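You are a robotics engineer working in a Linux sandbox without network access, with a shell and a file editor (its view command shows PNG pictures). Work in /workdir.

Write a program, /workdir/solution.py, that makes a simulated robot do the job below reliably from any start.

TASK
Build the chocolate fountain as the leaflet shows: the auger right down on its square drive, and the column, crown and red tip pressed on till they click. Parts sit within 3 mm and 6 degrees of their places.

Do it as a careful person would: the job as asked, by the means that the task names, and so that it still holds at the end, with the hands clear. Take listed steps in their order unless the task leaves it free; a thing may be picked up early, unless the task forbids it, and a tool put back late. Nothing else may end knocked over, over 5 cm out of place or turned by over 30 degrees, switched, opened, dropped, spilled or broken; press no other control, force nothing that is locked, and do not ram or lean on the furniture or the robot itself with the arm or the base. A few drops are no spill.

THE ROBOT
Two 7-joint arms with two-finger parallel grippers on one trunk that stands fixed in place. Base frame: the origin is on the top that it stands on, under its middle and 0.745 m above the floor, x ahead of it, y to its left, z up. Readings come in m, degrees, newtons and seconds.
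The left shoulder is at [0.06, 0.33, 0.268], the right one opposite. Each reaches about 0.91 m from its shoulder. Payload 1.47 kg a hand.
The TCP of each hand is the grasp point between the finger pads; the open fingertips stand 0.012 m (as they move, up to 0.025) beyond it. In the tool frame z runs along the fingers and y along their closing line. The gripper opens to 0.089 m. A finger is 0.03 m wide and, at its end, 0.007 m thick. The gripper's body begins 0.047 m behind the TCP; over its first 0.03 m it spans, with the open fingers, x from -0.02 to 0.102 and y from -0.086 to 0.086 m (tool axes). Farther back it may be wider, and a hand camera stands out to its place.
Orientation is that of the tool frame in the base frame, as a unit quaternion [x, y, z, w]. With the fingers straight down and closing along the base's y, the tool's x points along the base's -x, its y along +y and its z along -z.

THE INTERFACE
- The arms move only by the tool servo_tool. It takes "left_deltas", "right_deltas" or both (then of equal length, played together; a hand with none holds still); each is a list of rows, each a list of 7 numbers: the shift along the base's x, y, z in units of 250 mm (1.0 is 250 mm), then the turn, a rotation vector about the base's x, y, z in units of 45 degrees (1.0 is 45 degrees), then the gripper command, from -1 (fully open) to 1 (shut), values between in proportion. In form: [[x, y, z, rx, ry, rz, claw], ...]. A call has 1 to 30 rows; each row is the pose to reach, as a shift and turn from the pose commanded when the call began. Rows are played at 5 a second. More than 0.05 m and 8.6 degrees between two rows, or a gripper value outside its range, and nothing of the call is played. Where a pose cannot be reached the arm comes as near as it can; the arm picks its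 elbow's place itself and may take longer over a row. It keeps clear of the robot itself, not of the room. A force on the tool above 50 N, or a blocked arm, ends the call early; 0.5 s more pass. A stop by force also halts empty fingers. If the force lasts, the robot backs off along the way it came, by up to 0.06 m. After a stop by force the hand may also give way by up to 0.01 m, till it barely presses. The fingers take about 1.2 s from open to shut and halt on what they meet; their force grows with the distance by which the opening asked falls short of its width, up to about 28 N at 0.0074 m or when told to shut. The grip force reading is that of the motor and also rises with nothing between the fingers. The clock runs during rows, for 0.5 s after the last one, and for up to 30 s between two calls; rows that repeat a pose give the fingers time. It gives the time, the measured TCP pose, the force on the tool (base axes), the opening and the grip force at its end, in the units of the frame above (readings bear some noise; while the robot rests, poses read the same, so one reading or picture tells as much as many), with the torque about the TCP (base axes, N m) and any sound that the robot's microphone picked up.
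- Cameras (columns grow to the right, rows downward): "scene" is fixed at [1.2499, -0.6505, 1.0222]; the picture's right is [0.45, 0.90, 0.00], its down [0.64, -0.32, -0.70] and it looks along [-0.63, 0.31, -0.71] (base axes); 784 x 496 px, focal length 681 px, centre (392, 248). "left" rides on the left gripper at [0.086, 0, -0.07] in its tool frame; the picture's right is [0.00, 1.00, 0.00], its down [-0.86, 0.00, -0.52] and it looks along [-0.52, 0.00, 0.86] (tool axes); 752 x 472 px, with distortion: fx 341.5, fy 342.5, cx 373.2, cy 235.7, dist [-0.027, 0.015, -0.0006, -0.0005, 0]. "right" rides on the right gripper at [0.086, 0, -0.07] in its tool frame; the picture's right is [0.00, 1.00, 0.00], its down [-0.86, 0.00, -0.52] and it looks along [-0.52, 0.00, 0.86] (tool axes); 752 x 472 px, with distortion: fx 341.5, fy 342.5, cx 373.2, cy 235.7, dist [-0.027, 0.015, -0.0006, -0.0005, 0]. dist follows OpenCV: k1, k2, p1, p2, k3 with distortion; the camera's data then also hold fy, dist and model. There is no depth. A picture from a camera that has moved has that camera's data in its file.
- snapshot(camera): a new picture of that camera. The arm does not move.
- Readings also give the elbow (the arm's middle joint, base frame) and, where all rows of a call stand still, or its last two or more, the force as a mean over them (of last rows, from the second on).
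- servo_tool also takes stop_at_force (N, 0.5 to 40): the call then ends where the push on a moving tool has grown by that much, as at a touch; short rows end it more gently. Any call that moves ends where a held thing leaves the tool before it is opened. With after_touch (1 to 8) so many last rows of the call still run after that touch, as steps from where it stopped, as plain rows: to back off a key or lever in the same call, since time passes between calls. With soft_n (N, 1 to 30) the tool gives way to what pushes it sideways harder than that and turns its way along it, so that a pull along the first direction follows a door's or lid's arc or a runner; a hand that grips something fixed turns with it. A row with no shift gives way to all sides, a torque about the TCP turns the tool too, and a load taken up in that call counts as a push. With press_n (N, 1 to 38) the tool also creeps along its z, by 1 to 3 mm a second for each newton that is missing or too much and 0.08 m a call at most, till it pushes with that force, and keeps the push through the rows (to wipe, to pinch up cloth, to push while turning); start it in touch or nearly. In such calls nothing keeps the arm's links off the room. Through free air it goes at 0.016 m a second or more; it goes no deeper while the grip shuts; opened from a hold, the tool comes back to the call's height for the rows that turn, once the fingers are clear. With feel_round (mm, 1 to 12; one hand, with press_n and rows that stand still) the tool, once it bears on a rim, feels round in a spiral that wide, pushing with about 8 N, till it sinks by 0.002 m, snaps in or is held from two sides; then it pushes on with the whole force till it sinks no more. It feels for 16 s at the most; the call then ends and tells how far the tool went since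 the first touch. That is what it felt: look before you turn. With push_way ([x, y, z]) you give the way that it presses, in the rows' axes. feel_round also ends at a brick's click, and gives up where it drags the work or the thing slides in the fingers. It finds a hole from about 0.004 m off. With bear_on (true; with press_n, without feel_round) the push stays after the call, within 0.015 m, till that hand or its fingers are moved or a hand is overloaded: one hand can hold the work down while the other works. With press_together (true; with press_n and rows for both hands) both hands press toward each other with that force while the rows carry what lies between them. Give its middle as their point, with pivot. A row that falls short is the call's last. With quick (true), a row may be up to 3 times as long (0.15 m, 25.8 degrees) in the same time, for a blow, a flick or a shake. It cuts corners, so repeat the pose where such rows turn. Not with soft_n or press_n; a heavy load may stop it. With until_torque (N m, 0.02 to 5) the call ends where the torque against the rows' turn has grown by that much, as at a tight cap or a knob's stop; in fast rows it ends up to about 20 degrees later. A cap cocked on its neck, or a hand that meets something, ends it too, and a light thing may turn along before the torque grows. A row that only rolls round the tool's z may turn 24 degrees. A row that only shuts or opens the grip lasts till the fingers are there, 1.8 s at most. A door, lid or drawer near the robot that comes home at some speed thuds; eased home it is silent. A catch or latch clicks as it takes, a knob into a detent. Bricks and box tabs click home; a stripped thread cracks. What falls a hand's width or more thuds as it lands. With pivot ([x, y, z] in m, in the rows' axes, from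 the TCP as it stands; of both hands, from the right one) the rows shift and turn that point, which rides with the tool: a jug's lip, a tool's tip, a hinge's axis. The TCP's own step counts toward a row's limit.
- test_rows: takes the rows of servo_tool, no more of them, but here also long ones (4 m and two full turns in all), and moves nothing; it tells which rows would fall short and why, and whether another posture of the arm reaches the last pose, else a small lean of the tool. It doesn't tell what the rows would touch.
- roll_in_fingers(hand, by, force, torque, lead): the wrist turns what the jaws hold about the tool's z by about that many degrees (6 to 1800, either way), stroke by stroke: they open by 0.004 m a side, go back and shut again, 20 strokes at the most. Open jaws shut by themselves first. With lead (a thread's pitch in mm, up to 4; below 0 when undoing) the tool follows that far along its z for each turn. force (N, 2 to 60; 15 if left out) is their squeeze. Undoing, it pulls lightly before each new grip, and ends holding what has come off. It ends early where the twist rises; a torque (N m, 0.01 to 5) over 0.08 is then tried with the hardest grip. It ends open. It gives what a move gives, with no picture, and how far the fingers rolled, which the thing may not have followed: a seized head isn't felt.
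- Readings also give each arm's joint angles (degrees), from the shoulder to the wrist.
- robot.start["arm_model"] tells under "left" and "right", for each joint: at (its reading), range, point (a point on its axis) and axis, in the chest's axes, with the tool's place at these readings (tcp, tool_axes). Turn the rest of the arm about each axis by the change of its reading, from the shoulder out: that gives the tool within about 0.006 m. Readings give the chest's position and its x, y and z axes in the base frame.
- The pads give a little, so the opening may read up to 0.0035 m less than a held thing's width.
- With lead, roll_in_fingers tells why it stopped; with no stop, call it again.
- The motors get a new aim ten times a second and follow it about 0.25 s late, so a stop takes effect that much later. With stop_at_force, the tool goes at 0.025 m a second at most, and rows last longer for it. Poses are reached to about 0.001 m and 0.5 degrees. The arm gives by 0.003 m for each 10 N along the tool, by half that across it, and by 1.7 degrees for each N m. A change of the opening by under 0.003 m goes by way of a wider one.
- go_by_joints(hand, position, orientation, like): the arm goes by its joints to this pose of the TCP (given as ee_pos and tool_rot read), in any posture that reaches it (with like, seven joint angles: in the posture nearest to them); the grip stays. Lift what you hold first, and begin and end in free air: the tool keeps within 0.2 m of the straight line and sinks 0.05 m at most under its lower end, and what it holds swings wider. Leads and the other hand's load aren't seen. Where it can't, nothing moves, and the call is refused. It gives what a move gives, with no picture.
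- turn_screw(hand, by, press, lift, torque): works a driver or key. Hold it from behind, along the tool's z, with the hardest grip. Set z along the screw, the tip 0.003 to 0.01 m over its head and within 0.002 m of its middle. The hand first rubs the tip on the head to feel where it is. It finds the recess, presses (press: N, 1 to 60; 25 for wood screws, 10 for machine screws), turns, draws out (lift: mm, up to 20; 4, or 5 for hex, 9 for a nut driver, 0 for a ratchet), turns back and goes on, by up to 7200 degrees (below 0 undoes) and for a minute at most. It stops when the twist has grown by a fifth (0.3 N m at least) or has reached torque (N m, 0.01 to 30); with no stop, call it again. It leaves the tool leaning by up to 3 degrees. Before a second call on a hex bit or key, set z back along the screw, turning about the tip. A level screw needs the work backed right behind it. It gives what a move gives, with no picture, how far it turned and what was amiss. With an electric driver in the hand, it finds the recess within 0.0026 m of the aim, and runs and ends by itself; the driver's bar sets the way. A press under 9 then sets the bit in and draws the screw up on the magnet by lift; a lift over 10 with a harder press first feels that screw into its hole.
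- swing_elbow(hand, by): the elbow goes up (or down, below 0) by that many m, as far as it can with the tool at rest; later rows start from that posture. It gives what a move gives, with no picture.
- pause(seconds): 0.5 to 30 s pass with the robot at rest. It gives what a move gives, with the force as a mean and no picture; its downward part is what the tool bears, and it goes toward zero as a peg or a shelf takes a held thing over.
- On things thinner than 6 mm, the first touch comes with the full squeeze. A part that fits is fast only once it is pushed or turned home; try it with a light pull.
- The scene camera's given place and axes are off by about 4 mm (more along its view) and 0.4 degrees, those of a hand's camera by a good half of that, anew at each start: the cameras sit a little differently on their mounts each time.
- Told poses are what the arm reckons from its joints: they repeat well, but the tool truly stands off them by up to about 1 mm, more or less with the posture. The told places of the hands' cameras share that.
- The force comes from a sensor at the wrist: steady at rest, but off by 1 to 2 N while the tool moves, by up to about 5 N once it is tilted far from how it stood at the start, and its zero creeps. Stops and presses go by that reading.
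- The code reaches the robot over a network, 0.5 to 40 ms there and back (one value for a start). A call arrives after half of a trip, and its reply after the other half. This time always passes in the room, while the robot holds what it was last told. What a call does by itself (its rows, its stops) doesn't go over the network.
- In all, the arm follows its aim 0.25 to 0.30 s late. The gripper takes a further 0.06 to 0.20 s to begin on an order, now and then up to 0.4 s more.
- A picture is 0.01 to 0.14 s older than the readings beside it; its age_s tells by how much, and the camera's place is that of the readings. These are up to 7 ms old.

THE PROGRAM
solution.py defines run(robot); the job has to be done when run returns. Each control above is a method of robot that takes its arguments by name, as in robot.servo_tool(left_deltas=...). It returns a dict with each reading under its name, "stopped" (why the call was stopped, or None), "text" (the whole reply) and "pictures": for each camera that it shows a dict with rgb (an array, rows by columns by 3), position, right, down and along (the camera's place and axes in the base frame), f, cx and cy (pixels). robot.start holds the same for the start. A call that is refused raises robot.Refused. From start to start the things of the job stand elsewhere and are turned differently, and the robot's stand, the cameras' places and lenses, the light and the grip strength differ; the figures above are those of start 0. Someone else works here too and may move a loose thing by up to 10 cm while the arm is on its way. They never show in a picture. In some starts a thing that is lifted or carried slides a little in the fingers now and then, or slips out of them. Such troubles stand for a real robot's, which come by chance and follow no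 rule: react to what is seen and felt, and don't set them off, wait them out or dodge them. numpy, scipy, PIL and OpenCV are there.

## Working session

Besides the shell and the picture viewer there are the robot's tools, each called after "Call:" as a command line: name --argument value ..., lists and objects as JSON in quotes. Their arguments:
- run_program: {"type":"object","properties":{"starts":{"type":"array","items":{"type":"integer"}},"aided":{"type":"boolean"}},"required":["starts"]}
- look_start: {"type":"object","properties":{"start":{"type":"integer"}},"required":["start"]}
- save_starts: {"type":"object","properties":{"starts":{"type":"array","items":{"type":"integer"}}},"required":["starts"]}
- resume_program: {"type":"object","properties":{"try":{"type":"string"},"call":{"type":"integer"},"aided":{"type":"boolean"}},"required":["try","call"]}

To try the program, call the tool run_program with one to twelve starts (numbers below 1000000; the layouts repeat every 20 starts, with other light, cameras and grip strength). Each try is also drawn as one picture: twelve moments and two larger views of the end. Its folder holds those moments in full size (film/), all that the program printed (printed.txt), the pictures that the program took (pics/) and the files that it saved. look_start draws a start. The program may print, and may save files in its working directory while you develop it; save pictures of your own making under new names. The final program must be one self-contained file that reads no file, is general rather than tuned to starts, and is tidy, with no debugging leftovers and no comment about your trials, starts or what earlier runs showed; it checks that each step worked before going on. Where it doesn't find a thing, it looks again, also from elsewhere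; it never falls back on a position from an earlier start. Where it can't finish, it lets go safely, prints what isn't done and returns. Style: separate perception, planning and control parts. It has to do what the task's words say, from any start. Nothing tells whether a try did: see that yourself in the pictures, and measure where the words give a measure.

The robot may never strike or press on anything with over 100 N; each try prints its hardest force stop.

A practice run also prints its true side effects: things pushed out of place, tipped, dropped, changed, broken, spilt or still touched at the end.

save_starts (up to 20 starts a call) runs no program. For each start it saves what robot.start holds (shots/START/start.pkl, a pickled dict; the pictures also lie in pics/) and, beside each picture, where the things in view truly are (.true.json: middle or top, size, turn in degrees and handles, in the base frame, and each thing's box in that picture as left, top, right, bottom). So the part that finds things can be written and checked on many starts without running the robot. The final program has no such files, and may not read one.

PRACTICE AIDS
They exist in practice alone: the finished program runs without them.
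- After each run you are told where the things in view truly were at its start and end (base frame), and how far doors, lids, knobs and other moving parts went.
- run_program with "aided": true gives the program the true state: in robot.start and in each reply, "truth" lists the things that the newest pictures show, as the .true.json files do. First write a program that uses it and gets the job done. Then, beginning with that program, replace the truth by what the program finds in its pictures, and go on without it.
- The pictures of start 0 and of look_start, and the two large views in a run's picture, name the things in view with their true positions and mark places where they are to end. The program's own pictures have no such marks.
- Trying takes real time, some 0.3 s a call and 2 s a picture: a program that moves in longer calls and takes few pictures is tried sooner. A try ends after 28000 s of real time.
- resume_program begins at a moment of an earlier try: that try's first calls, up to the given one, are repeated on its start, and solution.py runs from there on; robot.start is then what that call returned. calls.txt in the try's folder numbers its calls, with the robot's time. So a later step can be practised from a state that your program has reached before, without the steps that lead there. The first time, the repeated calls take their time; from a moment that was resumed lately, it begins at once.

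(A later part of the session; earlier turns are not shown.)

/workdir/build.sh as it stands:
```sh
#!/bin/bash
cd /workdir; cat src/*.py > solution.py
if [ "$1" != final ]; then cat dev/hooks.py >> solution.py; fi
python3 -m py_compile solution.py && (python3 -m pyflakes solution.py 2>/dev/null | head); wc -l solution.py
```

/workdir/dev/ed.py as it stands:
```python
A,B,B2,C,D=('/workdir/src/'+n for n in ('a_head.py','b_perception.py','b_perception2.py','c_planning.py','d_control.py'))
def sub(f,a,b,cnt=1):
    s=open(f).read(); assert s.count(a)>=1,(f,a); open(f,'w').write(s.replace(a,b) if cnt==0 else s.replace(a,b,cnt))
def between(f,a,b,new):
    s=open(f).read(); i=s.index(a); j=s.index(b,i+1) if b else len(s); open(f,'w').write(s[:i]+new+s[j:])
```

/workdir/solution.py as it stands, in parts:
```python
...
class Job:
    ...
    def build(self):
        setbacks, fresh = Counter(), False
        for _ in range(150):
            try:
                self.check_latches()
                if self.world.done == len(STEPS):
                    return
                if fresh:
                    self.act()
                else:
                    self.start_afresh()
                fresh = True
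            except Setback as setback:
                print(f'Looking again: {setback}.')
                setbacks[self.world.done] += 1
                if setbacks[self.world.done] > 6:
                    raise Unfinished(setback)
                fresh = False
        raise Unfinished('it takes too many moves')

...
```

```bash
cd /workdir && ./build.sh final && cat src/b_perception.py
```

```text
2117 solution.py

# ======================================================================================================
# Perception
# ======================================================================================================

class Mount:
    """How the hand camera truly sits against its told place: a shift and a turn in the camera's axes."""

    def __init__(self):
        self.error = np.zeros(6)


class View:
    """A picture of the hand camera, rid of distortion, with the tool's pose and opening at the time."""

    def __init__(self, picture, tool, opening, mount):
        self.tool, self.opening, self.mount = tool, opening, mount
        self.focal = np.array([picture['f'], picture.get('fy', picture['f'])])
        self.centre = np.array([picture['cx'], picture['cy']])
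        self.told_at = np.array(picture['position'], float)
        self.told_axes = Rotation.from_matrix(np.array([picture[k] for k in ('right', 'down', 'along')]).T).as_matrix()
        self.size = np.array(picture['rgb'].shape[1::-1])
        lens = np.array([[self.focal[0], 0, self.centre[0]], [0, self.focal[1], self.centre[1]], [0, 0, 1]])
        maps = cv2.initUndistortRectifyMap(lens, np.array(picture.get('dist', np.zeros(5)), float), None, lens,
                                           tuple(map(int, self.size)), cv2.CV_32FC1)
        self.rgb = cv2.remap(np.float32(picture['rgb']), *maps, cv2.INTER_CUBIC, borderMode=cv2.BORDER_REPLICATE)
        self.rgb = cv2.GaussianBlur(self.rgb.clip(0, 255), (0, 0), 0.6)
        self.tone = 30 * (self.rgb + 4) ** 0.6 / 3.5
        self.grains = {}
        self.place()
        self.fingers = np.zeros(self.rgb.shape[:2], np.uint8)
        for corners in finger_links(opening):
            hull = cv2.convexHull(np.int32(self.project(tool.outward(corners)).clip(-3000, 3000)))
            cv2.fillConvexPoly(self.fingers, hull, 1)
        self.fingers = cv2.dilate(self.fingers, np.ones((7, 7))) > 0

    def place(self):
        """Sets the camera's place and axes from what is known of its mount."""
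        self.at = self.told_at + self.told_axes @ self.mount.error[:3]
        self.axes = self.told_axes @ turn(self.mount.error[3:])

    def project(self, points):
        local = (points - self.at) @ self.axes
        return local[..., :2] / np.maximum(local[..., 2:], 0.005) * self.focal + self.centre

    def index(self, pixels):
        whole = np.clip(pixels + 0.5, 0, self.size - 1).astype(np.int32)
        return whole[..., 1], whole[..., 0]

    def shows(self, points, pixels):
        """Which points lie within the picture and not behind a finger."""
        within = ((pixels > 4) & (pixels < self.size - 5)).all(-1)
        local = self.tool.inward(points)
        before_or_between = (local[..., 0] > 18 * MM) | (np.abs(local[..., 1]) < self.opening / 2 + 1.5 * MM)
        return within & (before_or_between | ~self.fingers[self.index(pixels)])

    def agreement(self, pixels, normals, blur):
        """Near 1 where an edge with this normal passes the pixel, near -1 where one crosses it, else 0."""
        if blur not in self.grains:
            dx, dy = (cv2.Scharr(self.tone, cv2.CV_32F, *order) / 32 for order in ((1, 0), (0, 1)))
            xx, yy, xy = (cv2.GaussianBlur((a * b).sum(2), (0, 0), blur) for a, b in ((dx, dx), (dy, dy), (dx, dy)))
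            self.grains[blur] = np.dstack([xx - yy, 2 * xy]) / (xx + yy + 6.0 ** 2)[..., None]
        grain = self.grains[blur][self.index(pixels)]
        x, y = normals[..., 0], normals[..., 1]
        return grain[..., 0] * (x * x - y * y) + grain[..., 1] * 2 * x * y

    def nearest_edges(self, pixels, normals, reach):
        """Along each normal: how far off the most likely edge lies (pixels), and its strength."""
        steps = np.arange(-reach - 1, reach + 1.01, 0.5)
        tangents = normals[:, ::-1] * [1, -1]
        line = pixels[:, None] + normals[:, None] * steps[:, None]
        colours = sum(cv2.remap(self.rgb, np.float32(line + side * tangents[:, None]), None, cv2.INTER_CUBIC,
                                borderMode=cv2.BORDER_REPLICATE) for side in (-1.2, 0, 1.2)) / 3
        gain = 5 * (colours.mean((1, 2))[:, None] + 4) ** -0.4
        slope, steps = gain * np.linalg.norm(colours[:, 2:] - colours[:, :-2], axis=2), steps[2:-2]
        before, here, after = slope[:, :-2], slope[:, 1:-1], slope[:, 2:]
        merit = (here >= before) * (here >= after) * np.sqrt(here) * np.exp(-0.5 * (steps / (0.7 * reach)) ** 2)
        best = np.arange(len(pixels)), merit.argmax(1)
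        fine = (before[best] - after[best]) / (before[best] - 2 * here[best] + after[best] - 1e-6)
        return steps[best[1]] + 0.25 * fine.clip(-1, 1), here[best] * (merit[best] > 0)


def hidden_by(thing, points, eye):
    """Which points the thing hides from the eye."""
    start, ray = points - thing.foot, unit(eye - points)
    z0, dz = start @ thing.axis, ray @ thing.axis
    start, ray = start - z0[:, None] * thing.axis, ray - dz[:, None] * thing.axis
    rr, rs, ss, z0, dz = (v[:, None] for v in ((ray * ray).sum(1), (ray * start).sum(1), (start * start).sum(1), z0, dz))
    corner, side, (nr, nz) = thing.shape.section, thing.shape.sides, thing.shape.normals.T
    gap = nr * corner[:, 0] + nz * (corner[:, 1] - z0)
    a, b, c = nr ** 2 * rr - (nz * dz) ** 2, nr ** 2 * rs + gap * nz * dz, nr ** 2 * ss - gap ** 2
    root = np.sqrt(np.maximum(b * b - a * c, 0))
    way = np.stack([-b - root, -b + root]) / np.where(np.abs(a) < 1e-14, 1e-14, a)
    r = np.sqrt(np.maximum(rr * way ** 2 + 2 * rs * way + ss, 0)) - corner[:, 0]
    z = z0 + dz * way - corner[:, 1]
    along = (r * side[:, 0] + z * side[:, 1]) / (side ** 2).sum(1)
    hit = (np.abs(r * nr + z * nz) < 1e-6) & (along >= 0) & (along <= 1) & (way > 0.8 * MM)
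    return hit.any((0, 2))


class Contour(NamedTuple):
    """Points on a thing's visible creases and outline, their pixels and the normals there, and their weights.

    flight marks the points on the auger's flight, which seem to climb along its axis as it turns.
    """
    points: np.ndarray
    pixels: np.ndarray
    normals: np.ndarray
    weights: np.ndarray
    flight: np.ndarray


def outline(shape, distance, height, spacing):
    """Points and tangents on the creases and the outline of a shape, for an eye this far along x and this high."""
    points, tangents = [], []
    for k, (r, z) in enumerate(shape.section):
        angle = np.linspace(0, 2 * np.pi, int(np.clip(2 * np.pi * r / spacing, 14, 100)), endpoint=False)
        facing = np.c_[distance * np.cos(angle) - r, np.full(len(angle), height - z)] @ shape.normals[[k - 1, k]].T
        convex = shape.sides[k] @ shape.normals[k - 1] < 0
        angle = angle[(facing.max(1) > 0) if k in shape.creases else (facing.prod(1) < 0) & convex & (r > 0)]
        points.append(np.c_[r * np.cos(angle), r * np.sin(angle), np.full(len(angle), z)])
        tangents.append(np.c_[-np.sin(angle), np.cos(angle), 0 * angle])
    for (r0, z0), (r1, z1) in zip(shape.section[:-1], shape.section[1:]):
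        cosine = (r0 + (r1 - r0) * (height - z0) / (z1 - z0)) / distance if z1 - z0 > 2.9 * MM else 1
        if abs(cosine) < 0.9:
            count = int(np.clip(np.hypot(r1 - r0, z1 - z0) / spacing, 2, 40))
            share = (np.arange(count)[:, None] + 1) / (count + 1)
            for sine in np.sqrt(1 - cosine ** 2) * np.array([-1, 1]):
                low, high = (np.array([(r + 1e-5) * cosine, (r + 1e-5) * sine, z]) for r, z in ((r0, z0), (r1, z1)))
                points.append(low + share * (high - low))
                tangents.append(np.tile(unit(high - low), (count, 1)))
    return np.vstack(points), np.vstack(tangents)


def normals_in(view, points, tangents):
    return unit(view.project(points + 1e-4 * tangents) - view.project(points))[..., ::-1] * [1, -1]


def flight_edge(auger, axes, view, spacing):
    """Points and tangents on the flight's edge beside the shaft, with the auger turned as it best fits the picture."""
    heights = np.arange(*FLIGHT_HEIGHTS, spacing / 3)
    angles = 2 * np.pi * (heights / FLIGHT_PITCH + np.arange(24)[:, None] / 24)
    x, y = FLIGHT_RADIUS * np.cos(angles), FLIGHT_RADIUS * np.sin(angles)
    points, tangents = np.dstack([x, y, heights + 0 * x]), unit(np.dstack([-y, x, FLIGHT_PITCH / (2 * np.pi) + 0 * x]))
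    placed = auger.foot + points @ axes
    beside = (np.abs(y) > 6.5 * MM) & view.shows(placed, view.project(placed))
    best = (view.agreement(view.project(placed), normals_in(view, placed, tangents @ axes), 1.0) * beside).sum(1).argmax()
    return points[best, beside[best]], tangents[best, beside[best]]


def contour(thing, view, others=()):
    """The thing's contour in the view. Points that crowd together in the picture share their weight."""
    toward = view.at - thing.foot
    height, spacing = toward @ thing.axis, 4 * length(view.at - thing.middle) / view.focal[0]
    first = unit(toward - height * thing.axis + 1e-9 * across(thing.axis)[0])
    axes = np.array([first, np.cross(thing.axis, first), thing.axis])
    parts = [outline(thing.shape, max(toward @ first, 1e-6), height, spacing)]
    if thing.shape is AUGER:
        parts.append(flight_edge(thing, axes, view, spacing))
    points, tangents = (np.vstack(arrays) @ axes for arrays in zip(*parts))
    points, flight = thing.foot + points, np.arange(len(points)) >= len(parts[0][0])
    seen = view.shows(points, view.project(points))
    if thing.shape is BASE:
        seen &= points[:, 2] > thing.foot[2] + 52 * MM
    sight = unit(thing.middle - view.at)
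    for other in (thing, *others):
        reach = sum(np.hypot(t.shape.radius, t.shape.height / 2) for t in (thing, other))
        if seen.any() and length(np.cross(other.middle - view.at, sight)) < reach:
            seen[seen] = ~hidden_by(other, points[seen], view.at)
    pixels = view.project(points[seen])
    weights = 1 / np.exp(-cdist(pixels, pixels, 'sqeuclidean') / 7).sum(1)
    return Contour(points[seen], pixels, normals_in(view, points[seen], tangents[seen]), weights, flight[seen])


def evidence(thing, view, others=()):
    """How much of the thing's contour lies on edges, and how much of it there is, by the points' weights."""
    seen = contour(thing, view, others)
    return seen.weights @ view.agreement(seen.pixels, seen.normals, 0.7), seen.weights.sum()


def support(thing, views, others=()):
    """How well the pictures bear the thing out, from about 0 to 1; too little of it in view counts as 0."""
    on_edges, whole = np.transpose([evidence(thing, view, others) for view in views])
    share = np.minimum(1, 50 / (whole + 1e-6))
    return share @ on_edges / (share @ whole + 5)


CHANCE = 0.25


def closeness(thing, view, others):
    """A sharper measure than support: counts the contour's points that lie right on an edge against the others."""
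    _, pixels, normals, weights, _ = contour(thing, view, others)
    if not len(pixels):
        return 0.0
    miss, _ = view.nearest_edges(pixels, normals, 2)
    return weights @ (view.agreement(pixels, normals, 0.7).clip(0) * np.exp(-0.5 * (miss / 0.7) ** 2) - CHANCE)


def edge_terms(thing, view, others, reach):
    """Misses of the thing's contour in one view, their weights, and how they change with thing and camera.

    What a turn of the auger's flight would explain is taken out of them.
    """
    points, pixels, normals, weights, flight = contour(thing, view, others)
    if len(points) < 6:
        return np.zeros(0), np.zeros(0), np.zeros((0, 5)), np.zeros((0, 6))
    miss, strength = view.nearest_edges(pixels, normals, reach)
    local = (points - view.at) @ view.axes
    pull = normals * view.focal / local[:, 2:]
    pull = np.c_[pull, -(pull * local[:, :2]).sum(1) / local[:, 2]]
    world = pull @ view.axes.T
    by_thing = np.c_[world, np.cross(points - thing.middle, world) @ np.transpose(across(thing.axis))]
    by_camera = -np.c_[pull, np.cross(local, pull)]
    weight = strength ** 2 / (strength ** 2 + 6.0 ** 2) * weights * min(1, 50 / weights.sum()) / 0.6 ** 2
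    by_turn = world @ thing.axis * flight
    share = by_turn * weight / (by_turn ** 2 @ weight + 1e-9)
    miss, by_thing, by_camera = (values - np.multiply.outer(by_turn, share @ values) for values in (miss, by_thing, by_camera))
    return miss, weight, by_thing, by_camera


@dataclass(frozen=True)
class Belief:
    """Where a thing is thought to be: the spread of its middle along three axes, and of its tilt."""
    thing: Thing
    spread: tuple = (10 * MM, 10 * MM, 1.5 * MM)
    tilt: float = 3.0
    axes: np.ndarray = field(default_factory=lambda: np.eye(3))

    def terms(self, thing):
        stiffness = np.zeros((5, 5))
        stiffness[:3, :3] = self.axes @ np.diag(1 / np.square(self.spread)) @ self.axes.T
        stiffness[3:, 3:] = np.eye(2) / np.radians(self.tilt) ** 2
        off = np.r_[self.thing.middle - thing.middle, across(thing.axis) @ np.cross(thing.axis, self.thing.axis)]
        return stiffness, stiffness @ off


def fit(beliefs, views, others=(), reaches=(5, 3, 2, 1.5, 1.5), start=None, mount=None, as_one=False):
    """Moves the things till their contours lie on edges, or only shifts them as one. A mount is put right as well."""
    things = list(start or [belief.thing for belief in beliefs])
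    count = 5 * len(things)
    free = np.vstack([np.eye(5, 3)] * len(things) + [np.zeros((6, 3))]) if as_one else np.eye(count + 6)
    mount_stiffness = np.diag(1 / np.square([3 * MM] * 3 + [np.radians(0.3)] * 3))
    for reach in reaches:
        blocks = [(i, *edge_terms(thing, view, [*things[:i], *things[i + 1:], *others], reach))
                  for i, thing in enumerate(things) for view in views]
        miss, weight = (np.concatenate([block[k] for block in blocks]) for k in (1, 2))
        slopes = np.vstack([np.c_[np.zeros((len(a), 5 * i)), a, np.zeros((len(a), count - 5 * i - 5)), b * bool(mount)]
                            for i, _, _, a, b in blocks])
        stiffness, pull = np.zeros((count + 6, count + 6)), np.zeros(count + 6)
        for i, (belief, thing) in enumerate(zip(beliefs, things)):
            stiffness[5 * i:5 * i + 5, 5 * i:5 * i + 5], pull[5 * i:5 * i + 5] = belief.terms(thing)
        stiffness[count:, count:] = mount_stiffness
        if mount:
            pull[count:] = -mount_stiffness @ mount.error
        step = np.zeros(count + 6)
        for scale in reach * np.array([0.6, 0.4, 0.25, 0.25]):
            weighted = slopes.T * (weight / (1 + ((miss - slopes @ step) / scale) ** 2))
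            step = free @ np.linalg.solve(free.T @ (weighted @ slopes + stiffness) @ free, free.T @ (weighted @ miss + pull))
        for i, (thing, change) in enumerate(zip(things, step[:count].reshape(-1, 5))):
            axis = turn(change[3:] @ across(thing.axis)) @ thing.axis
            things[i] = Thing(thing.shape, thing.middle + change[:3] - axis * thing.shape.height / 2, axis)
        if mount:
            mount.error = mount.error + step[count:]
            for view in views:
                view.place()
    return [replace(thing, support=support(thing, views, [*things[:i], *things[i + 1:], *others]))
            for i, thing in enumerate(things)]
```

```bash
cd /workdir && sed -n 1,330p src/b_perception2.py
```

```text
def locate(belief, views, others=(), tries=3):
    """The best fit within the belief's spread: tries many places roughly, then fits the likeliest."""
    thing, count = belief.thing, 2500
    draws = np.random.default_rng(0).normal(size=(count, 5)) * np.linspace(0, 1.6, count)[:, None]
    shifts = (draws[:, :3] * belief.spread) @ belief.axes.T
    turns = turn(np.radians(belief.tilt) * draws[:, 3:] @ across(thing.axis))
    marks, weight = np.zeros(count), 6
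    for view in views:
        points, _, normals, weights, flight = contour(thing, view, others)
        some = slice(None, None, len(points) // 90 + 1)
        moved = (points[some] - thing.middle) @ turns.transpose(0, 2, 1) + (thing.middle + shifts)[:, None]
        climbs = np.arange(-0.5, 0.5, 0.1) * FLIGHT_PITCH if flight.any() else [0]
        marks += np.max([view.agreement(view.project(moved + np.outer(climb * flight[some], thing.axis)), normals[some], 1.5)
                         @ weights[some] for climb in climbs], 0)
        weight += weights[some].sum()
    marks = marks / weight - 0.005 * (draws ** 2).sum(1)
    pixel = min(length(view.at - thing.middle) / view.focal[0] for view in views)
    found = []
    for k in peaks(marks, shifts, 3 * pixel, tries):
        axis = turns[k] @ thing.axis
        start = Thing(thing.shape, thing.middle + shifts[k] - axis * thing.shape.height / 2, axis)
        found += fit([belief], views, others, reaches=(4, 3, 2, 1.5), start=[start])
    return max(found, key=lambda other: other.support)


def peaks(marks, places, apart, count):
    """The indices of the best marks whose places lie apart."""
    marks, best = marks.copy(), []
    while len(best) < count and np.isfinite(marks).any():
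        best.append(int(marks.argmax()))
        marks[np.linalg.norm(places - places[best[-1]], axis=1) < apart] = -np.inf
    return best


def colour_of(thing, views, others=()):
    """The median colour of the thing's visible faces."""
    section, axes = thing.shape.section, np.array([*across(thing.axis), thing.axis])
    angles = np.linspace(0, 2 * np.pi, 12, endpoint=False)
    points = thing.foot + np.array([(r * np.cos(a), r * np.sin(a), z) for a in angles
                                    for r, z in (section[1:] + section[:-1]) / 2]) @ axes
    colours = [np.zeros((0, 3))]
    for view in views:
        pixels = view.project(points)
        seen = view.shows(points, pixels)
        for other in (thing, *others):
            seen &= ~hidden_by(other, points, view.at)
        colours.append(view.rgb[view.index(pixels[seen])])
    colours = np.vstack(colours)
    return np.median(colours, 0) if len(colours) else np.ones(3)


def ground_grid(low, high, step):
    x, y = np.meshgrid(np.arange(low[0], high[0], step), np.arange(low[1], high[1], step))
    return np.dstack([x, y, 0 * x])


WORKSPACE = np.array([[0.08, -0.45], [1.0, 0.07]])
CELL = 2 * MM
FALLEN = 34


class Board:
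    """The blue board on the table."""
    HEIGHT = 10 * MM

    def __init__(self, centre, heading, size):
        self.centre, self.half = np.r_[centre, 0.0], np.array(size) / 2
        self.axes = np.array([level(heading), level(heading + 90)])

    def beyond(self, points):
        """How far the points lie outside of the board's outline (below 0 within it), and which way is out."""
        local = (points - self.centre) @ self.axes.T
        over = np.abs(local) - self.half
        out = np.where(over.max(-1, keepdims=True) > 0, np.maximum(over, 0), over >= over.max(-1, keepdims=True))
        distance = np.linalg.norm(np.maximum(over, 0), axis=-1) + np.minimum(over.max(-1), 0)
        return distance, unit(out * np.sign(local)) @ self.axes

    def above(self, points):
        """How far the points are from the board and the table."""
        beyond, over = self.beyond(points)[0], points[..., 2] - self.HEIGHT
        return np.minimum(np.where(beyond > 0, np.hypot(beyond, np.maximum(over, 0)), over), points[..., 2])

    def rim(self):
        """Points along its upper and its lower edge."""
        points = self.centre + along_outline(self.half * [(1, 1), (1, -1), (-1, -1), (-1, 1)], MM) @ self.axes
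        return np.vstack([points, points + self.HEIGHT * UP])

    def resting(self, shape, places):
        """The feet and axes with which the shape may rest at these places: flat, or leaning on the edge."""
        (beyond, out), radius, doubt = self.beyond(places), shape.foot_radius, 4 * MM
        feet = np.vstack([places[beyond < doubt] + UP * self.HEIGHT, places[beyond > radius - doubt]])
        axes = np.tile(UP, (len(feet), 1))
        if radius > 0.4 * shape.height + self.HEIGHT:
            leans = (beyond > -doubt) & (beyond < radius + doubt)
            sine = self.HEIGHT / (radius + 1.05 * beyond[leans, None].clip(0, radius))
            feet = np.vstack([feet, places[leans] + UP * radius * sine])
            axes = np.vstack([axes, out[leans] * sine + UP * np.sqrt(1 - sine ** 2)])
        return feet, axes


def scan(shape, feet, axes, views, others=(), blur=1.5):
    """For each foot and axis: how well the shape's top circles there lie on edges in the pictures."""
    angles = np.linspace(0, 2 * np.pi, 18, endpoint=False)[:, None]
    marks, weights = np.zeros(len(feet)), np.full(len(feet), 0.5)
    alive = np.arange(len(feet))
    for done, (r, z) in enumerate(shape.top[::-1]):
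        first, second = across(axes[alive])
        centres = feet[alive] + z * axes[alive]
        points = np.float32(centres[:, None] + r * (first[:, None] * np.cos(angles) + second[:, None] * np.sin(angles)))
        for view in views:
            pixels = view.project(points)
            seen = view.shows(points, pixels)
            for other in others:
                seen &= ~hidden_by(other, centres, view.at)[:, None]
            normals = unit(np.roll(pixels, 1, 1) - np.roll(pixels, -1, 1))[..., ::-1] * [1, -1]
            marks[alive] += (view.agreement(pixels, normals, blur) * seen).mean(1)
            weights[alive] += seen.mean(1)
        alive = np.argsort(-marks / weights)[:max(len(feet) // 10, 500)] if not done else alive
    return np.where(np.isin(np.arange(len(feet)), alive), marks / weights, -1.0)


def warmth_map(places, views, base):
    """How red against blue the ground looks at these places in each view; nan where it doesn't show."""
    layers = []
    for view in views:
        points = places.reshape(-1, 3)
        pixels = view.project(points)
        red, _, blue = view.rgb[view.index(pixels)].T
        seen = view.shows(points, pixels) & ~hidden_by(base, points, view.at)
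        layers.append(np.where(seen, (red - blue) / (red + blue + 10), np.nan).reshape(places.shape[:2]))
    return np.array(layers)


def find_base(views, mount):
    """Finds the bowl, and sets the camera's mount right by it."""
    feet = ground_grid(*WORKSPACE, 6 * MM).reshape(-1, 3) + UP * Board.HEIGHT
    marks = scan(BASE, feet, np.tile(UP, (len(feet), 1)), views, blur=2.5)
    belief = Belief(Thing(BASE, feet[marks.argmax()]), (20 * MM, 20 * MM, 0.3 * MM), 0.1)
    return fit([belief], views, reaches=(9, 7, 5, 3, 2, 1.5), mount=mount)[0]


class Leaflet:
    """The leaflet on its easel, given by the middle and the heading of its bottom edge."""
    WIDTH, DEPTH, HEIGHT, LEAN = 0.42, 0.2, 0.27, np.radians(26)

    def __init__(self, front, heading):
        self.front, self.axes = np.r_[front, 0.0], np.array([level(heading), level(heading + 90), UP])

    def face(self):
        """Points all over its face."""
        along, up = np.mgrid[-self.WIDTH / 2:self.WIDTH / 2:20j, -0.005:self.HEIGHT:20j].reshape(2, -1)
        return self.front + np.c_[along, up * np.tan(self.LEAN), up] @ self.axes

    def beyond(self, points):
        along, back, up = np.moveaxis((points - self.front) @ self.axes.T, -1, 0)
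        return np.max([np.abs(along) - self.WIDTH / 2, up * np.sin(self.LEAN) - back * np.cos(self.LEAN),
                       back - self.DEPTH, up - self.HEIGHT], 0)


def find_board(places, blue, base):
    """The rectangle round the blue patch on which the bowl stands."""
    from_base = np.linalg.norm(places[..., :2] - base.foot[:2], axis=2)
    mask = cv2.morphologyEx(np.uint8(blue | (from_base < BASE.radius)), cv2.MORPH_OPEN, np.ones((9, 9)))
    labels = cv2.connectedComponents(mask)[1]
    patch = places[labels == labels.flat[from_base.argmin()]]
    heading = cv2.minAreaRect(np.float32(patch[:, :2]))[2]
    axes = np.array([level(heading), level(heading + 90)])
    local, sides = patch @ axes.T, []
    for k in (0, 1):
        strip = np.round(local[:, 1 - k] / 0.01)
        ends = np.array([(local[strip == s, k].min(), local[strip == s, k].max()) for s in np.unique(strip)])
        sides.append((np.percentile(ends[:, 0], 30) - CELL, np.percentile(ends[:, 1], 70) + CELL))
    return Board((np.mean(sides, 1) @ axes)[:2], heading, np.ptp(sides, axis=1))


def find_leaflet(places, covered, board):
    """The edge of the leaflet's width behind the board where the wood ends."""
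    behind = (board.beyond(places)[0] > 0) & (places[..., 1] > board.centre[1])
    cover = np.float32(np.where(behind, binary_fill_holes(covered & behind) - 0.5, 0))
    offsets, best = ground_grid((-0.28, -0.12), (0.28, 0.12), CELL), []
    for heading in np.arange(-20, 20.1, 0.5):
        along, back = offsets @ level(heading), offsets @ level(heading + 90)
        near = (np.abs(along) < Leaflet.WIDTH / 2 + 0.06) & (back > -0.016) & (back < 0.03)
        pattern = near * np.where((np.abs(along) < Leaflet.WIDTH / 2) & (back > 0), 1, -1)
        match = cv2.filter2D(cover, -1, np.float32(pattern), borderType=cv2.BORDER_CONSTANT)
        best.append((match.max(), heading, match.argmax()))
    _, heading, cell = max(best)
    return Leaflet(places.reshape(-1, 3)[cell, :2], heading)


def find_ground(views, base):
    """Finds the board and the leaflet by how the ground's colour lies between the board's blue and the wood."""
    places = ground_grid((0.0, -0.55), (1.15, 0.2), CELL)
    warmth = np.sort(warmth_map(places + UP * Board.HEIGHT, views, base), 0)
    on_board = np.take_along_axis(warmth, np.maximum(np.isfinite(warmth).sum(0) - 1, 0)[None] // 2, 0)[0]
    on_table = np.fmax.reduce(warmth_map(places + UP * 4 * MM, views, base))
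    from_base = np.linalg.norm(places[..., :2] - base.foot[:2], axis=2)
    blue, wood = np.nanpercentile(on_board[from_base < 0.16], 35), np.nanpercentile(on_board[from_base < 0.45], 85)
    board = find_board(places, on_board < blue + 0.2 * (wood - blue), base)
    return board, find_leaflet(places, on_table < blue + 0.6 * (wood - blue), board)


def apart(a, b):
    """The level distance between two things' middles."""
    return length((a.middle - b.middle)[:2])


def overlap(a, b):
    return apart(a, b) < a.shape.foot_radius + b.shape.foot_radius - 5 * MM


REDNESS = {'steel': (0, 1.35), 'white': (0, 1.35), 'brown': (1.12, 9), 'copper': (1.4, 9), 'red': (2.2, 99)}


def auger_in(cup, views, others):
    return locate(Belief(Thing(AUGER, cup.foot), (1.5 * MM, 1.5 * MM, 1 * MM), 2), views, [*others, cup])


def convincing(thing, views, others=()):
    """Whether the edges and the colour are those of such a thing."""
    if thing.support < thing.shape.proof:
        return False
    if thing.shape is CUP:
        return auger_in(thing, views, others).support > AUGER.proof
    red, green, _ = colour_of(thing, views, others)
    low, high = REDNESS[thing.shape.colour]
    return low < red / max(green, 1) < high


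def resting_belief(thing, spread=10 * MM):
    if thing.shape is AUGER and thing.tilt < 8:
        return Belief(thing, (spread / 2, spread / 2, 0.7 * MM), 2)
    flat = thing.tilt < 4
    return Belief(thing, (spread, spread, (0.7 if flat else 2) * MM), 1 if flat else 5)


def settled(thing):
    """The thing set exactly upright on the board or the table, if it is nearly so."""
    level_under = Board.HEIGHT * (thing.foot[2] > Board.HEIGHT / 2)
    if thing.shape is AUGER or thing.tilt > 4 or abs(thing.foot[2] - level_under) > 4 * MM:
        return thing
    return replace(thing, foot=np.r_[thing.middle[:2], level_under], axis=UP)


def hole_mark(tip, view):
    """Above 0 if the tip's hole shows dark where it should, below 0 if it doesn't, and 0 if it faces away."""
    ring = level(np.arange(0, 360, 30))[:, :2] @ across(tip.axis)
    hole, face = (np.median(view.rgb[view.index(view.project(tip.foot + r * ring))][:, 0]) for r in (2 * MM, 6.6 * MM))
    return max(unit(tip.foot - view.at) @ tip.axis - 0.2, 0) * np.clip(0.65 - hole / (face + 1), -0.3, 0.3)


def find_near(thing, spread, view, others):
    """Where a loose part lies, given about where. A tip that has fallen may turn out to lie the other way round."""
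    seen = locate(resting_belief(thing, spread), [view], others)
    if thing.shape is not TIP or thing.tilt == 0:
        return seen
    upturned = locate(resting_belief(thing.upturned(), spread), [view], others)
    return upturned if upturned.support + hole_mark(upturned, view) > seen.support + hole_mark(seen, view) + 0.05 else seen


def calibrate(things, views, mount):
    """Fits the things and the camera's mount together; the known heights of flat things fix the distances."""
    things = [settled(thing) for thing in things]
    beliefs = [Belief(thing, (5 * MM, 5 * MM, 0.2 * MM), 0.2) if thing.tilt == 0 else resting_belief(thing)
               for thing in things]
    return [settled(thing) for thing in fit(beliefs, views, reaches=(3, 2, 1.5), mount=mount)]


def centred(held):
    """A part (in the tool's frame) as the closing fingers leave it: midway between them and square to them."""
    at_pads, axis = held.point(-held.foot @ held.axis) * [1, 0, 1], unit(held.axis * [1, 0, 1])
    return replace(held, foot=at_pads + (held.foot @ held.axis) * axis, axis=axis)


def find_near_in_hand(held, view, others):
    """Where a part sits between the fingers (in the tool's frame), given where it sat before.

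    It counts as slid between the pads, or turned about the line through them, only if it shows clearly better so.
    """
    was, line, grip_height = held.outward(view.tool), view.tool.axes[:, 1], 10 * MM - held.foot @ held.axis
    pads, whole = was.point(grip_height), max(contour(was, view, others).weights.sum(), 20)
    sight = unit(pads - view.at)
    axes = np.array([sight, line, np.cross(sight, line)]).T
    shifts = np.mgrid[-4:4.1:1.33, -1.8:1.9:0.6, -5:5.1:0.5].reshape(3, -1).T * MM @ axes.T

    def unlikelihood(shift, angle):
        return 0.006 * (np.linalg.norm(shift, axis=-1) / MM + angle)

    def mark(seen):
        moved = unlikelihood(seen.point(grip_height) - pads, angle_between(seen.axis, was.axis))
        return closeness(seen, view, others) / whole - moved

    offers = []
    for angle in np.arange(-15, 15.1, 1.5):
        turned = was.turned(turn(np.radians(angle) * line), pads)
        points, _, normals, weights, _ = contour(turned, view, others)
        some = slice(None, None, len(points) // 100 + 1)
        marks = (view.agreement(view.project(points[some] + shifts[:, None]), normals[some], 1.0) - CHANCE) @ weights[some]
        marks = marks * some.step / whole - unlikelihood(shifts, abs(angle))
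        offers.append((marks.max() + (angle == 0), turned.shifted(shifts[marks.argmax()])))
    starts = [thing for _, thing in sorted(offers, key=lambda offer: -offer[0])[:6]]
    slid = max((fit([Belief(start, (1 * MM,) * 3, 0.7)], [view], others, (2.5, 1.5, 1.5))[0] for start in starts), key=mark)
    as_it_was = Belief(was, (1 * MM, 1 * MM, 0.35 * MM), 0.4, np.array([np.cross(was.axis, line), line, was.axis]).T)
    same = max((fit([as_it_was], [view], others, (2.5, 1.5, 1.5), [start])[0] for start in (was, starts[0])), key=mark)
    return (slid if mark(slid) > mark(same) + 0.03 else same).inward(view.tool)


def find_in_hand(held, view, others):
    """Where a part sits between the fingers. If it shows poorly where it was, it is sought further round about."""
    seen = find_near_in_hand(held, view, others)
    if seen.support > held.shape.proof + 0.08:
        return seen
    pads = held.point(10 * MM - held.foot @ held.axis)
    starts = [held.shifted(9 * MM * np.array(way)) for way in ((1, 0, 0), (-1, 0, 0), (0, 0, 1), (0, 0, -1))]
    starts += [held.turned(turn([0, np.radians(angle), 0]), pads) for angle in (-25, 25)]
    further = max((find_near_in_hand(start, view, others) for start in starts), key=lambda thing: thing.support)
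    return further if further.support > seen.support + 0.12 else seen


def find_fountain(parts, view, others):
    """How far the fountain's top shows away from where it was thought to be, and how well it shows.

    Lower parts count only as far as the upper ones show too little.
    """
    rigid = sorted((part for part in parts if part.shape is not AUGER), key=lambda part: -part.point(part.shape.height)[2])
    shown = [contour(part, view, [*(other for other in parts if other is not part), *others]).weights.sum() for part in rigid]
    used = [part for part, before in zip(rigid, np.cumsum([0, *shown])) if before < 45]
    if sum(shown) < 10:
        return np.zeros(3), 1.0
```

```bash
cd /workdir && sed -n 330,640p src/b_perception2.py
```

```text
        return np.zeros(3), 1.0
    lead, spread = used[np.argmax(shown[:len(used)])], np.array([3, 3, 0.7]) * MM
    rough = locate(Belief(lead, spread, 0.1), [view], [*others, *(part for part in parts if part is not lead)])
    beliefs = [Belief(part, spread * np.sqrt(len(used)), 0.1) for part in used]
    fine = fit(beliefs, [view], [*others, *(part for part in parts if part not in used)], reaches=(2, 1.5, 1.5),
               start=[part.shifted(rough.middle - lead.middle) for part in used], as_one=True)
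    return fine[0].middle - used[0].middle, rough.support


def candidates(shape, views, board, others, region, count):
    """Fits of the shape at the likeliest free places where it may rest within the region."""
    places = ground_grid(*region, 3 * MM).reshape(-1, 3)
    for other in others:
        if other.foot[2] < 0.05:
            gap = shape.foot_radius + other.shape.foot_radius - 5 * MM
            places = places[np.linalg.norm((places - other.middle)[:, :2], axis=1) > gap]
    feet, axes = board.resting(shape, places)
    marks = scan(shape, feet, axes, views, [other for other in others if other.shape.height > 0.04])
    found = []
    for k in peaks(marks, feet, 8 * MM, count):
        found += fit([resting_belief(Thing(shape, feet[k], axes[k]))], views, others, reaches=(3, 2, 1.5))
    return found


def find_things(shapes, views, board, others, region=WORKSPACE):
    """Finds as many of these shapes as show. The surest claim their places first; the rest are sought anew."""
    found, missing = [], list(shapes)
    for _ in range(3):
        known = [*others, *found]
        offers = [thing for shape in dict.fromkeys(missing)
                  for thing in candidates(shape, views, board, known, region, 3 + 3 * missing.count(shape))]
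        for thing in sorted(offers, key=lambda offer: -offer.support):
            around = [*others, *found]
            if thing.shape not in missing or thing.support < 0.25 or any(overlap(thing, other) for other in found):
                continue
            thing = max(thing, locate(resting_belief(thing, 4 * MM), views, around), key=lambda fitted: fitted.support)
            if thing.tilt < FALLEN and convincing(thing, views, around) and not any(overlap(thing, t) for t in found):
                found.append(thing)
                missing.remove(thing.shape)
        if not missing or len(known) == len(others) + len(found):
            break
    return found


@lru_cache(maxsize=None)
def far_contours(shape, count=28):
    """For eyes 4 degrees apart, from below to above: as many points of the shape's contour, and their tangents."""
    thing, contours = Thing(shape, -UP * shape.height / 2), []
    for elevation in np.radians(np.linspace(-89.9, 89.9, 46)):
        eye = 0.4 * np.array([np.cos(elevation), 0, np.sin(elevation)])
        points, tangents = outline(shape, eye[0], eye[2] + shape.height / 2, 2 * MM)
        seen = np.flatnonzero(~hidden_by(thing, points + thing.foot, eye))
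        points, tangents = points[seen] + thing.foot, tangents[seen]
        flat = np.cross(points, unit(eye))
        weights = np.cumsum(1 / np.exp(-cdist(flat, flat, 'sqeuclidean') / (3 * MM) ** 2).sum(1))
        some = np.searchsorted(weights, (np.arange(count) + 0.5) / count * weights[-1])
        contours.append(np.vstack([points[some], points[some] + 0.5 * MM * tangents[some]]))
    return np.float32(contours)


def free_depths(view, world):
    """For each pixel, how far the view is free of known things; 0 on their edges, the board's, the leaflet and the fingers."""
    depths = np.full(view.fingers.shape, 9, np.float32)
    for thing in world.things:
        points = skin_points(thing, 1.5 * MM, int(4000 * thing.shape.radius))
        np.minimum.at(depths, view.index(view.project(points)), np.float32((points - view.at) @ view.axes[:, 2]))
    depths = cv2.morphologyEx(depths, cv2.MORPH_OPEN, np.ones((3, 3))) + 6 * MM
    for thing in world.things:
        for pixel in contour(thing, view, [other for other in world.things if other is not thing]).pixels:
            cv2.circle(depths, tuple(np.int32(pixel + 0.5).tolist()), 2, 0, -1)
    leaflet, edges = np.zeros((2, *depths.shape), np.uint8)
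    face, rim = (np.int32(view.project(points[(points - view.at) @ view.axes[:, 2] > 0.02]))
                 for points in (world.leaflet.face(), world.board.rim()))
    if len(face):
        cv2.fillConvexPoly(leaflet, cv2.convexHull(face), 1)
    edges[view.index(rim)] = 1
    background = (cv2.dilate(leaflet, np.ones((11, 11))) | cv2.dilate(edges, np.ones((5, 5)))) > 0
    depths[view.fingers | background & (depths > 9)] = 0
    depths[:4] = depths[-4:] = depths[:, :4] = depths[:, -4:] = 0
    return depths


def colour_map(shape, view):
    """For each pixel, how much round about it has the shape's colour, from 0 to 1."""
    (low, high), (red, green, blue) = REDNESS[shape.colour], np.moveaxis(view.rgb, 2, 0) + 1
    fits = (low * green < red) & (red < high * green)
    if shape.colour == 'brown':
        fits &= green < 0.6 * np.median(green[~view.fingers])
    if shape.colour == 'steel':
        fits &= red < 1.4 * blue
    return (2.5 * cv2.GaussianBlur(np.float32(fits), (0, 0), 2)).clip(0, 1)


def rough_marks(shape, middles, axes, views, maps, blur):
    """For each of many middles and axes: how well the shape's contour there lies on edges that nothing else explains."""
    marks, weights = np.zeros(len(middles)), np.full(len(middles), 0.8)
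    for view, (free, coloured) in zip(views, maps):
        centres = view.project(middles)
        shown = np.flatnonzero(((centres > -30) & (centres < view.size + 30)).all(1))
        for some in np.array_split(shown, len(shown) // 2000 + 1):
            toward, axis = unit(view.at - middles[some]), axes[some]
            sine = (toward * axis).sum(1).clip(-1, 1)
            second = unit(np.cross(axis, toward))
            frames = np.float32(np.stack([np.cross(second, axis), second, axis], 1) @ view.axes)
            local = far_contours(shape)[np.int32(np.degrees(np.arcsin(sine)) / 4 + 23)] @ frames
            local += np.float32((middles[some] - view.at) @ view.axes)[:, None]
            pixels, further = np.split(local[..., :2] / local[..., 2:] * np.float32(view.focal) + np.float32(view.centre), 2, 1)
            seen = local[:, :pixels.shape[1], 2] < free[view.index(pixels)]
            normals = unit(further - pixels)[..., ::-1] * np.float32([1, -1])
            marks[some] += ((view.agreement(pixels, normals, blur) + 0.4 * (coloured[view.index(pixels)] - 1)) * seen).mean(1)
            weights[some] += seen.mean(1)
    return marks / weights


def resting_heights(shape, middles, axes, world, on_things):
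    """How high the shape's middle is when it is let down on the ground, or also on the things that stand there."""
    low, cell = WORKSPACE[0] - 0.1, 4 * MM
    ground = Board.HEIGHT * (world.board.beyond(ground_grid(low, WORKSPACE[1] + 0.1, cell))[0] < 0).T

    def cells(points):
        return tuple(np.moveaxis(np.int32((points[..., :2] - low) / cell + 0.5).clip(0, np.array(ground.shape) - 1), -1, 0))

    heights = np.array([ground, ground])
    for thing in world.things:
        skin = skin_points(thing, 3 * MM, int(2500 * thing.shape.radius))
        np.maximum.at(heights[1], cells(skin), skin[:, 2] * (thing.foot[2] < 0.03))
    skin, found = skin_points(Thing(shape, -UP * shape.height / 2), 0.04, 8), []
    for some in np.array_split(np.arange(len(middles)), len(middles) // 2000 + 1):
        points = middles[some, None] + skin @ np.stack([*across(axes[some]), axes[some]], 1)
        found.append((heights[(np.int32(on_things[some, None]), *cells(points))] - points[..., 2]).max(1))
    return np.concatenate(found)


def throws(shape, world, random, count=300000):
    """Random middles and axes with which a dropped shape may lie: in the open, at a thing, or up the fountain."""
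    in_open, up_high = np.arange(count) < 0.4 * count, np.arange(count) > 0.92 * count
    places = np.array([thing.middle * [1, 1, 0] for thing in world.things])
    reach = np.array([(thing.shape.radius + np.hypot(shape.radius, shape.height / 2)) * (thing.foot[2] < 0.03)
                      for thing in world.things])
    near = random.choice(len(places), count, p=reach ** 3 / (reach ** 3).sum()) * ~up_high
    out = np.where(up_high, 0.03 * random.random(count) ** 2, reach[near] * np.sqrt(random.random(count)))
    middles = places[near] + level(random.uniform(0, 360, count)) * out[:, None]
    middles[in_open, :2] = random.uniform(*WORKSPACE, (in_open.sum(), 2))
    tilts = np.pi * np.where(in_open | (random.random(count) < 0.4), random.choice([0, 0.5, 0.5, 0.5, 1], count),
                             random.random(count) ** 2)
    axes = level(random.uniform(0, 360, count)) * np.sin(tilts)[:, None] + UP * np.cos(tilts)[:, None]
    middles[:, 2] = resting_heights(shape, middles, axes, world, random.random(count) < 0.7)
    middles[up_high, 2] = random.uniform(0.06, 0.25, up_high.sum()) + shape.height / 2
    free = (distance_from(world.things, middles) > 4 * MM) & (world.leaflet.beyond(middles) > 0)
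    return middles[free], axes[free]


def at_rest(thing, world, doubt):
    """Whether the thing touches the ground or another thing, and sinks into neither."""
    skin = skin_points(thing, 4 * MM, 24)
    to_things = distance_from(world.things, skin)
    return abs(min(world.board.above(skin).min(), to_things.min())) < doubt and (to_things < 1.5 * MM).mean() < 0.5


def likely_lies(shape, views, world):
    """How the shape may lie, anywhere and anyhow: the best of many random tries climb to where they fit."""
    random, brood = np.random.default_rng(len(views)), 14
    maps = [(free_depths(view, world), colour_map(shape, view)) for view in views]
    middles, axes = throws(shape, world, random)
    marks = rough_marks(shape, middles, axes, views, maps, 2.5)
    for keep, step, blur in ((3000, 4, 2.5), (1500, 3, 2.5), (800, 2.5, 1.5), (500, 2, 1.5), (400, 1.5, 1.5), (300, 1, 1.0)):
        best = peaks_by_place(marks, middles, keep)
        draws = random.normal(size=(2, len(best), brood, 3)) * np.linspace(0, step * MM, brood)[:, None]
        middles = (middles[best, None] + draws[0]).reshape(-1, 3)
        axes = unit(axes[best, None] + draws[1] / max(shape.radius, shape.height / 2)).reshape(-1, 3)
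        marks = rough_marks(shape, middles, axes, views, maps, blur)
        best = marks.reshape(-1, brood).argmax(1) + brood * np.arange(len(best))
        middles, axes, marks = middles[best], axes[best], marks[best]
    starts = [Thing(shape, middles[k] - axes[k] * shape.height / 2, axes[k])
              for k in peaks(marks, middles + axes * 0.01, 5 * MM, 40)]
    found = [fit([Belief(way_up, (5 * MM,) * 3, 10)], views, world.things, reaches=(4, 3, 2, 1.5))[0]
             for start in [start for start in starts if at_rest(start, world, 9 * MM)][:6]
             for way_up in (start, start.upturned())]
    return [(thing, rough_marks(shape, thing.middle[None], thing.axis[None], views, maps, 1.0)[0]) for thing in found]


def peaks_by_place(marks, places, count):
    """The indices of the best marks, of which no more than a fifth lie in the same 4 cm square."""
    order = np.argsort(-marks)[:20 * count]
    squares = np.int32(places[order, :2] // 0.04) @ [1000, 1]
    grouped = np.argsort(squares, kind='stable')
    rank = np.arange(len(order)) - np.searchsorted(squares[grouped], squares[grouped])
    return order[np.sort(grouped[rank < count // 5])[:count]]


def streak_map(view):
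    """For each pixel, how much it looks like a part of something slim and white, from 0 to 1."""
    white = cv2.GaussianBlur(view.rgb.min(2), (0, 0), 1.2) + 10
    around = cv2.morphologyEx(white, cv2.MORPH_OPEN, cv2.getStructuringElement(cv2.MORPH_ELLIPSE, (31, 31)))
    return cv2.GaussianBlur((4 * (0.95 - around / white)).clip(0, 1), (0, 0), 1.5)


def streakiness(points, views, maps):
    """For each row of points: how slim and white they look in the views that show them."""
    marks, weights = 0.0, 1.0
    for view, (free, streaks) in zip(views, maps):
        index = view.index(view.project(points))
        seen = np.abs((points - view.at) @ view.axes[:, 2] - 0.02 - free[index] / 2) < free[index] / 2
        marks, weights = marks + (streaks[index] * seen).mean(-1), weights + seen.mean(-1)
    return marks / weights


def likely_augers(views, world):
    """How the auger may lie or stand: lines through slim white places, of which the best climb to where they fit."""
    random, maps = np.random.default_rng(0), [(free_depths(view, world), streak_map(view)) for view in views]
    shaft = np.linspace(-0.47, 0.47, 14)[:, None] * AUGER.height

    def judge(middles, axes):
        points = middles[..., None, :] + shaft * axes[..., None, :]
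        gap = np.minimum(world.board.above(points), distance_from(world.things, points)).min(-1)
        return streakiness(points, views, maps) - 10 * (np.abs(gap - 8 * MM) - 8 * MM).clip(0)

    places = (ground_grid(*WORKSPACE, 6 * MM).reshape(-1, 1, 3) + np.arange(0.012, 0.32, 0.006)[:, None] * UP).reshape(-1, 3)
    places = places[world.distance(places, []) > 0.02]
    places = places[np.argsort(-streakiness(places[:, None], views, maps))[:2000]]
    pairs = np.argwhere(np.abs(cdist(places, places) - 0.08) < 0.04)
    first, second = places[pairs[random.integers(len(pairs), size=60000)].T]
    axes = unit(second - first)
    middles = (first + second) / 2 + axes * random.uniform(-0.05, 0.05, (len(axes), 1))
    best = peaks(judge(middles, axes), middles, 0.02, 12)
    middles, axes = middles[best], axes[best]
    for step in (4, 3, 2, 1.5, 1, 1):
        draws = random.normal(size=(3, len(best), 200, 3)) * np.linspace(0, step * MM, 200)[:, None]
        middles = middles[:, None] + draws[0] + 4 * draws[1, ..., :1] * axes[:, None]
        axes = unit(axes[:, None] + draws[2] / 0.06)
        picks = np.arange(len(best)), judge(middles, axes).argmax(1)
        middles, axes = middles[picks], axes[picks]
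    starts = [Thing(AUGER, middles[k] + way * (slide - AUGER.height / 2), way)
              for k in peaks(judge(middles, axes), middles, 0.02, 2) for way in (axes[k], -axes[k])
              for slide in np.arange(-20, 21, 10) * MM]
    found = [locate(Belief(start, (3 * MM,) * 3, 2), views, world.things) for start in starts]
    return [(thing, judge(thing.middle, thing.axis)) for thing in found]


def was_missed(thing, world):
    """Whether the hand has been to this place before, and a close look didn't bear the thing out."""
    return any(other.shape is thing.shape and length(other.middle - thing.middle) < 12 * MM
               and angle_between(other.axis, thing.axis) < 10 for other in world.missed)


def find_fallen(shape, views, world):
    """Seeks a shape that has been dropped."""
    offers = likely_augers(views, world) if shape is AUGER else likely_lies(shape, views, world)
    found = [(thing.support + mark - 0.2 * was_missed(thing, world), thing) for thing, mark in offers
             if mark > 0.25 and thing.support + mark > 0.8 and at_rest(thing, world, 5 * MM)
             and convincing(thing, views, world.things)]
    return max(found, key=lambda offer: offer[0], default=(0, None))[1]


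def is_sure(thing, world):
    return thing.support > (0.35 if thing.shape is AUGER else 0.53) and not was_missed(thing, world)


def still_missing(shapes, things):
    shapes = list(shapes)
    for thing in things:
        if thing.shape in shapes:
            shapes.remove(thing.shape)
    return shapes


def find_on_fountain(seated, views, others, proof):
    """Whether the part shows at its seat, or just above it."""
    seen = locate(Belief(seated, (1 * MM, 1 * MM, 3 * MM), 0.5), views, others)
    return seen.support > proof and apart(seen, seated) < 4 * MM and -4 * MM < seen.foot[2] - seated.foot[2] < 11 * MM


def find_standing(shapes, views, world):
    """Finds as many of these shapes as stand the right way up, the auger in its cup."""
    found = find_things([shape for shape in shapes if shape is not AUGER], views, world.board, world.things)
    around = [*world.things, *found]
    augers = [auger_in(cup, views, [thing for thing in around if thing is not cup])
              for cup in around if cup.shape is CUP and AUGER in shapes]
    return found + [auger for auger in augers if auger.support > AUGER.proof]


def take_stock(parts, views, world):
    """Seeks these parts and the holders. Gives what lies about, and whether the next part is on the fountain already."""
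    standing = find_standing(parts + still_missing([CUP, PEG], world.fixed), views, world)
    found = [thing for thing in standing if is_sure(thing, world) or thing.shape not in parts]
    missing, seated = still_missing(parts, found), world.seated(STEPS[world.done])
    in_place = seated.shape in missing and find_on_fountain(seated, views, world.things, 0.3 if seated.shape is AUGER else 0.45)
    if in_place:
        missing.remove(seated.shape)
        world = replace(world, done=world.done + 1)
    for shape in sorted(missing, key=lambda shape: -shape.radius * shape.height):
        doubtful = [thing for thing in standing if thing.shape is shape and not any(overlap(thing, other) for other in found)]
        fallen = find_fallen(shape, views, replace(world, loose=tuple(found)))
        if fallen and all(fallen.support > thing.support + 0.04 or was_missed(thing, world) for thing in doubtful):
            found.append(fallen)
        else:
            found += doubtful[:1]
    return found, in_place
```

```bash
cd /workdir && ./build.sh final && python3 - <<'EOF'
import ast,re,collections
s=open('solution.py').read(); t=ast.parse(s)
names=set()
for n in ast.walk(t):
    if isinstance(n,(ast.FunctionDef,ast.ClassDef)): names.add(n.name)
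    if isinstance(n,(ast.Import,ast.ImportFrom)): names|={a.asname or a.name for a in n.names}
for n in t.body:
    if isinstance(n,ast.Assign):
        for x in ast.walk(n.targets[0]):
            if isinstance(x,ast.Name): names.add(x.id)
print('unused:',[n for n in sorted(names) if len(re.findall(r'\b'+n+r'\b',s))<2])
for f in ast.walk(t):
    if isinstance(f,ast.FunctionDef):
        used={x.id for x in ast.walk(f) if isinstance(x,ast.Name) and isinstance(x.ctx,ast.Load)}
        st={x.id for x in ast.walk(f) if isinstance(x,ast.Name) and isinstance(x.ctx,ast.Store)}|{a.arg for a in f.args.args}
        u=st-used-{'_','self'}
        if u: print(f.name,u)
print('io:',re.findall(r'\bopen\(|pickle|imwrite|imread|truth|print\(.*',s))
print('longest line',max(map(len,s.splitlines())))
EOF
grep -n "#" solution.py | grep -v "====" | cut -c1-160; md5sum solution.py; cp solution.py tmp/final_v9.py
```

```text
2117 solution.py
unused: ['run']
io: ["print(f'Looking again: {setback}.')", "print(f'While withdrawing: {setback}.')", 'print(f\'Not finished: {reason}. Still to be put on: {left or "nothing"}.\')', "print('The fountain is built.')"]
longest line 128
24:# Geometry and the things of the job
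140:# The helix round the auger's shaft.
239:# Perception
1136:# Planning
1632:# Control
1651:        self.latched = 0        # how many parts were heard to click home and not to pop loose again
1752:        self.held = None        # the part in the fingers, in the tool's frame
1753:        self.way_out = None     # while the hand is down at something: the pose from which it came
1756:    # ---- looking ----
1797:    # ---- moving ----
1858:    # ---- taking and setting down ----
1909:    # ---- building ----
2041:    # ---- the whole ----
0c00657c1aa7ce5b10644fb4c24750d7  solution.py
```

```bash
cd /workdir && python3 - <<'EOF'
import sys; sys.path.insert(0,'dev')
from ed import *
sub(D, '''            except Setback as setback:
                print(f'While withdrawing: {setback}.')''', '''            except (Setback, self.robot.Refused) as reason:
                print(f'While withdrawing: {reason}.')''')
EOF
./build.sh final && cp solution.py tmp/final_v9.py && md5sum solution.py && ls runs | sed 's/.*start//' | sort -n | uniq | tr '\n' ' '
```

```text
2117 solution.py
b2a1c0629a22bcc4b709a22498442682  solution.py
0 1 2 7 10 14 20 23 24 25 26 28 29 31 32 37 38 39 40 42 43 45 46 47 48 49 51 53 55 57 60 62 63 66 67 68 69 71 73 74 75 77 87 97 117 200 201 202 203 204 205 206 207 208 209 210 211 212 213 214 215 216 217 218 219 220 221 222 223 300 301 302 303 304 305 306 307 308 309 400 410 411 412 413 414 415 416 417 1000 1001 1002 1003 2001 2002 2004 2005 2008 2013 2016 2021 2023 2025 2028 2030 2036 2043 2050 2052 2056 2061 2064 2068 2073 2076 2079 2089 2102 2106 2115 2118 2159 2170 2181 3162 3165 3171 3178 3180 3181 3183 3184 3187 3193 3196 
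```

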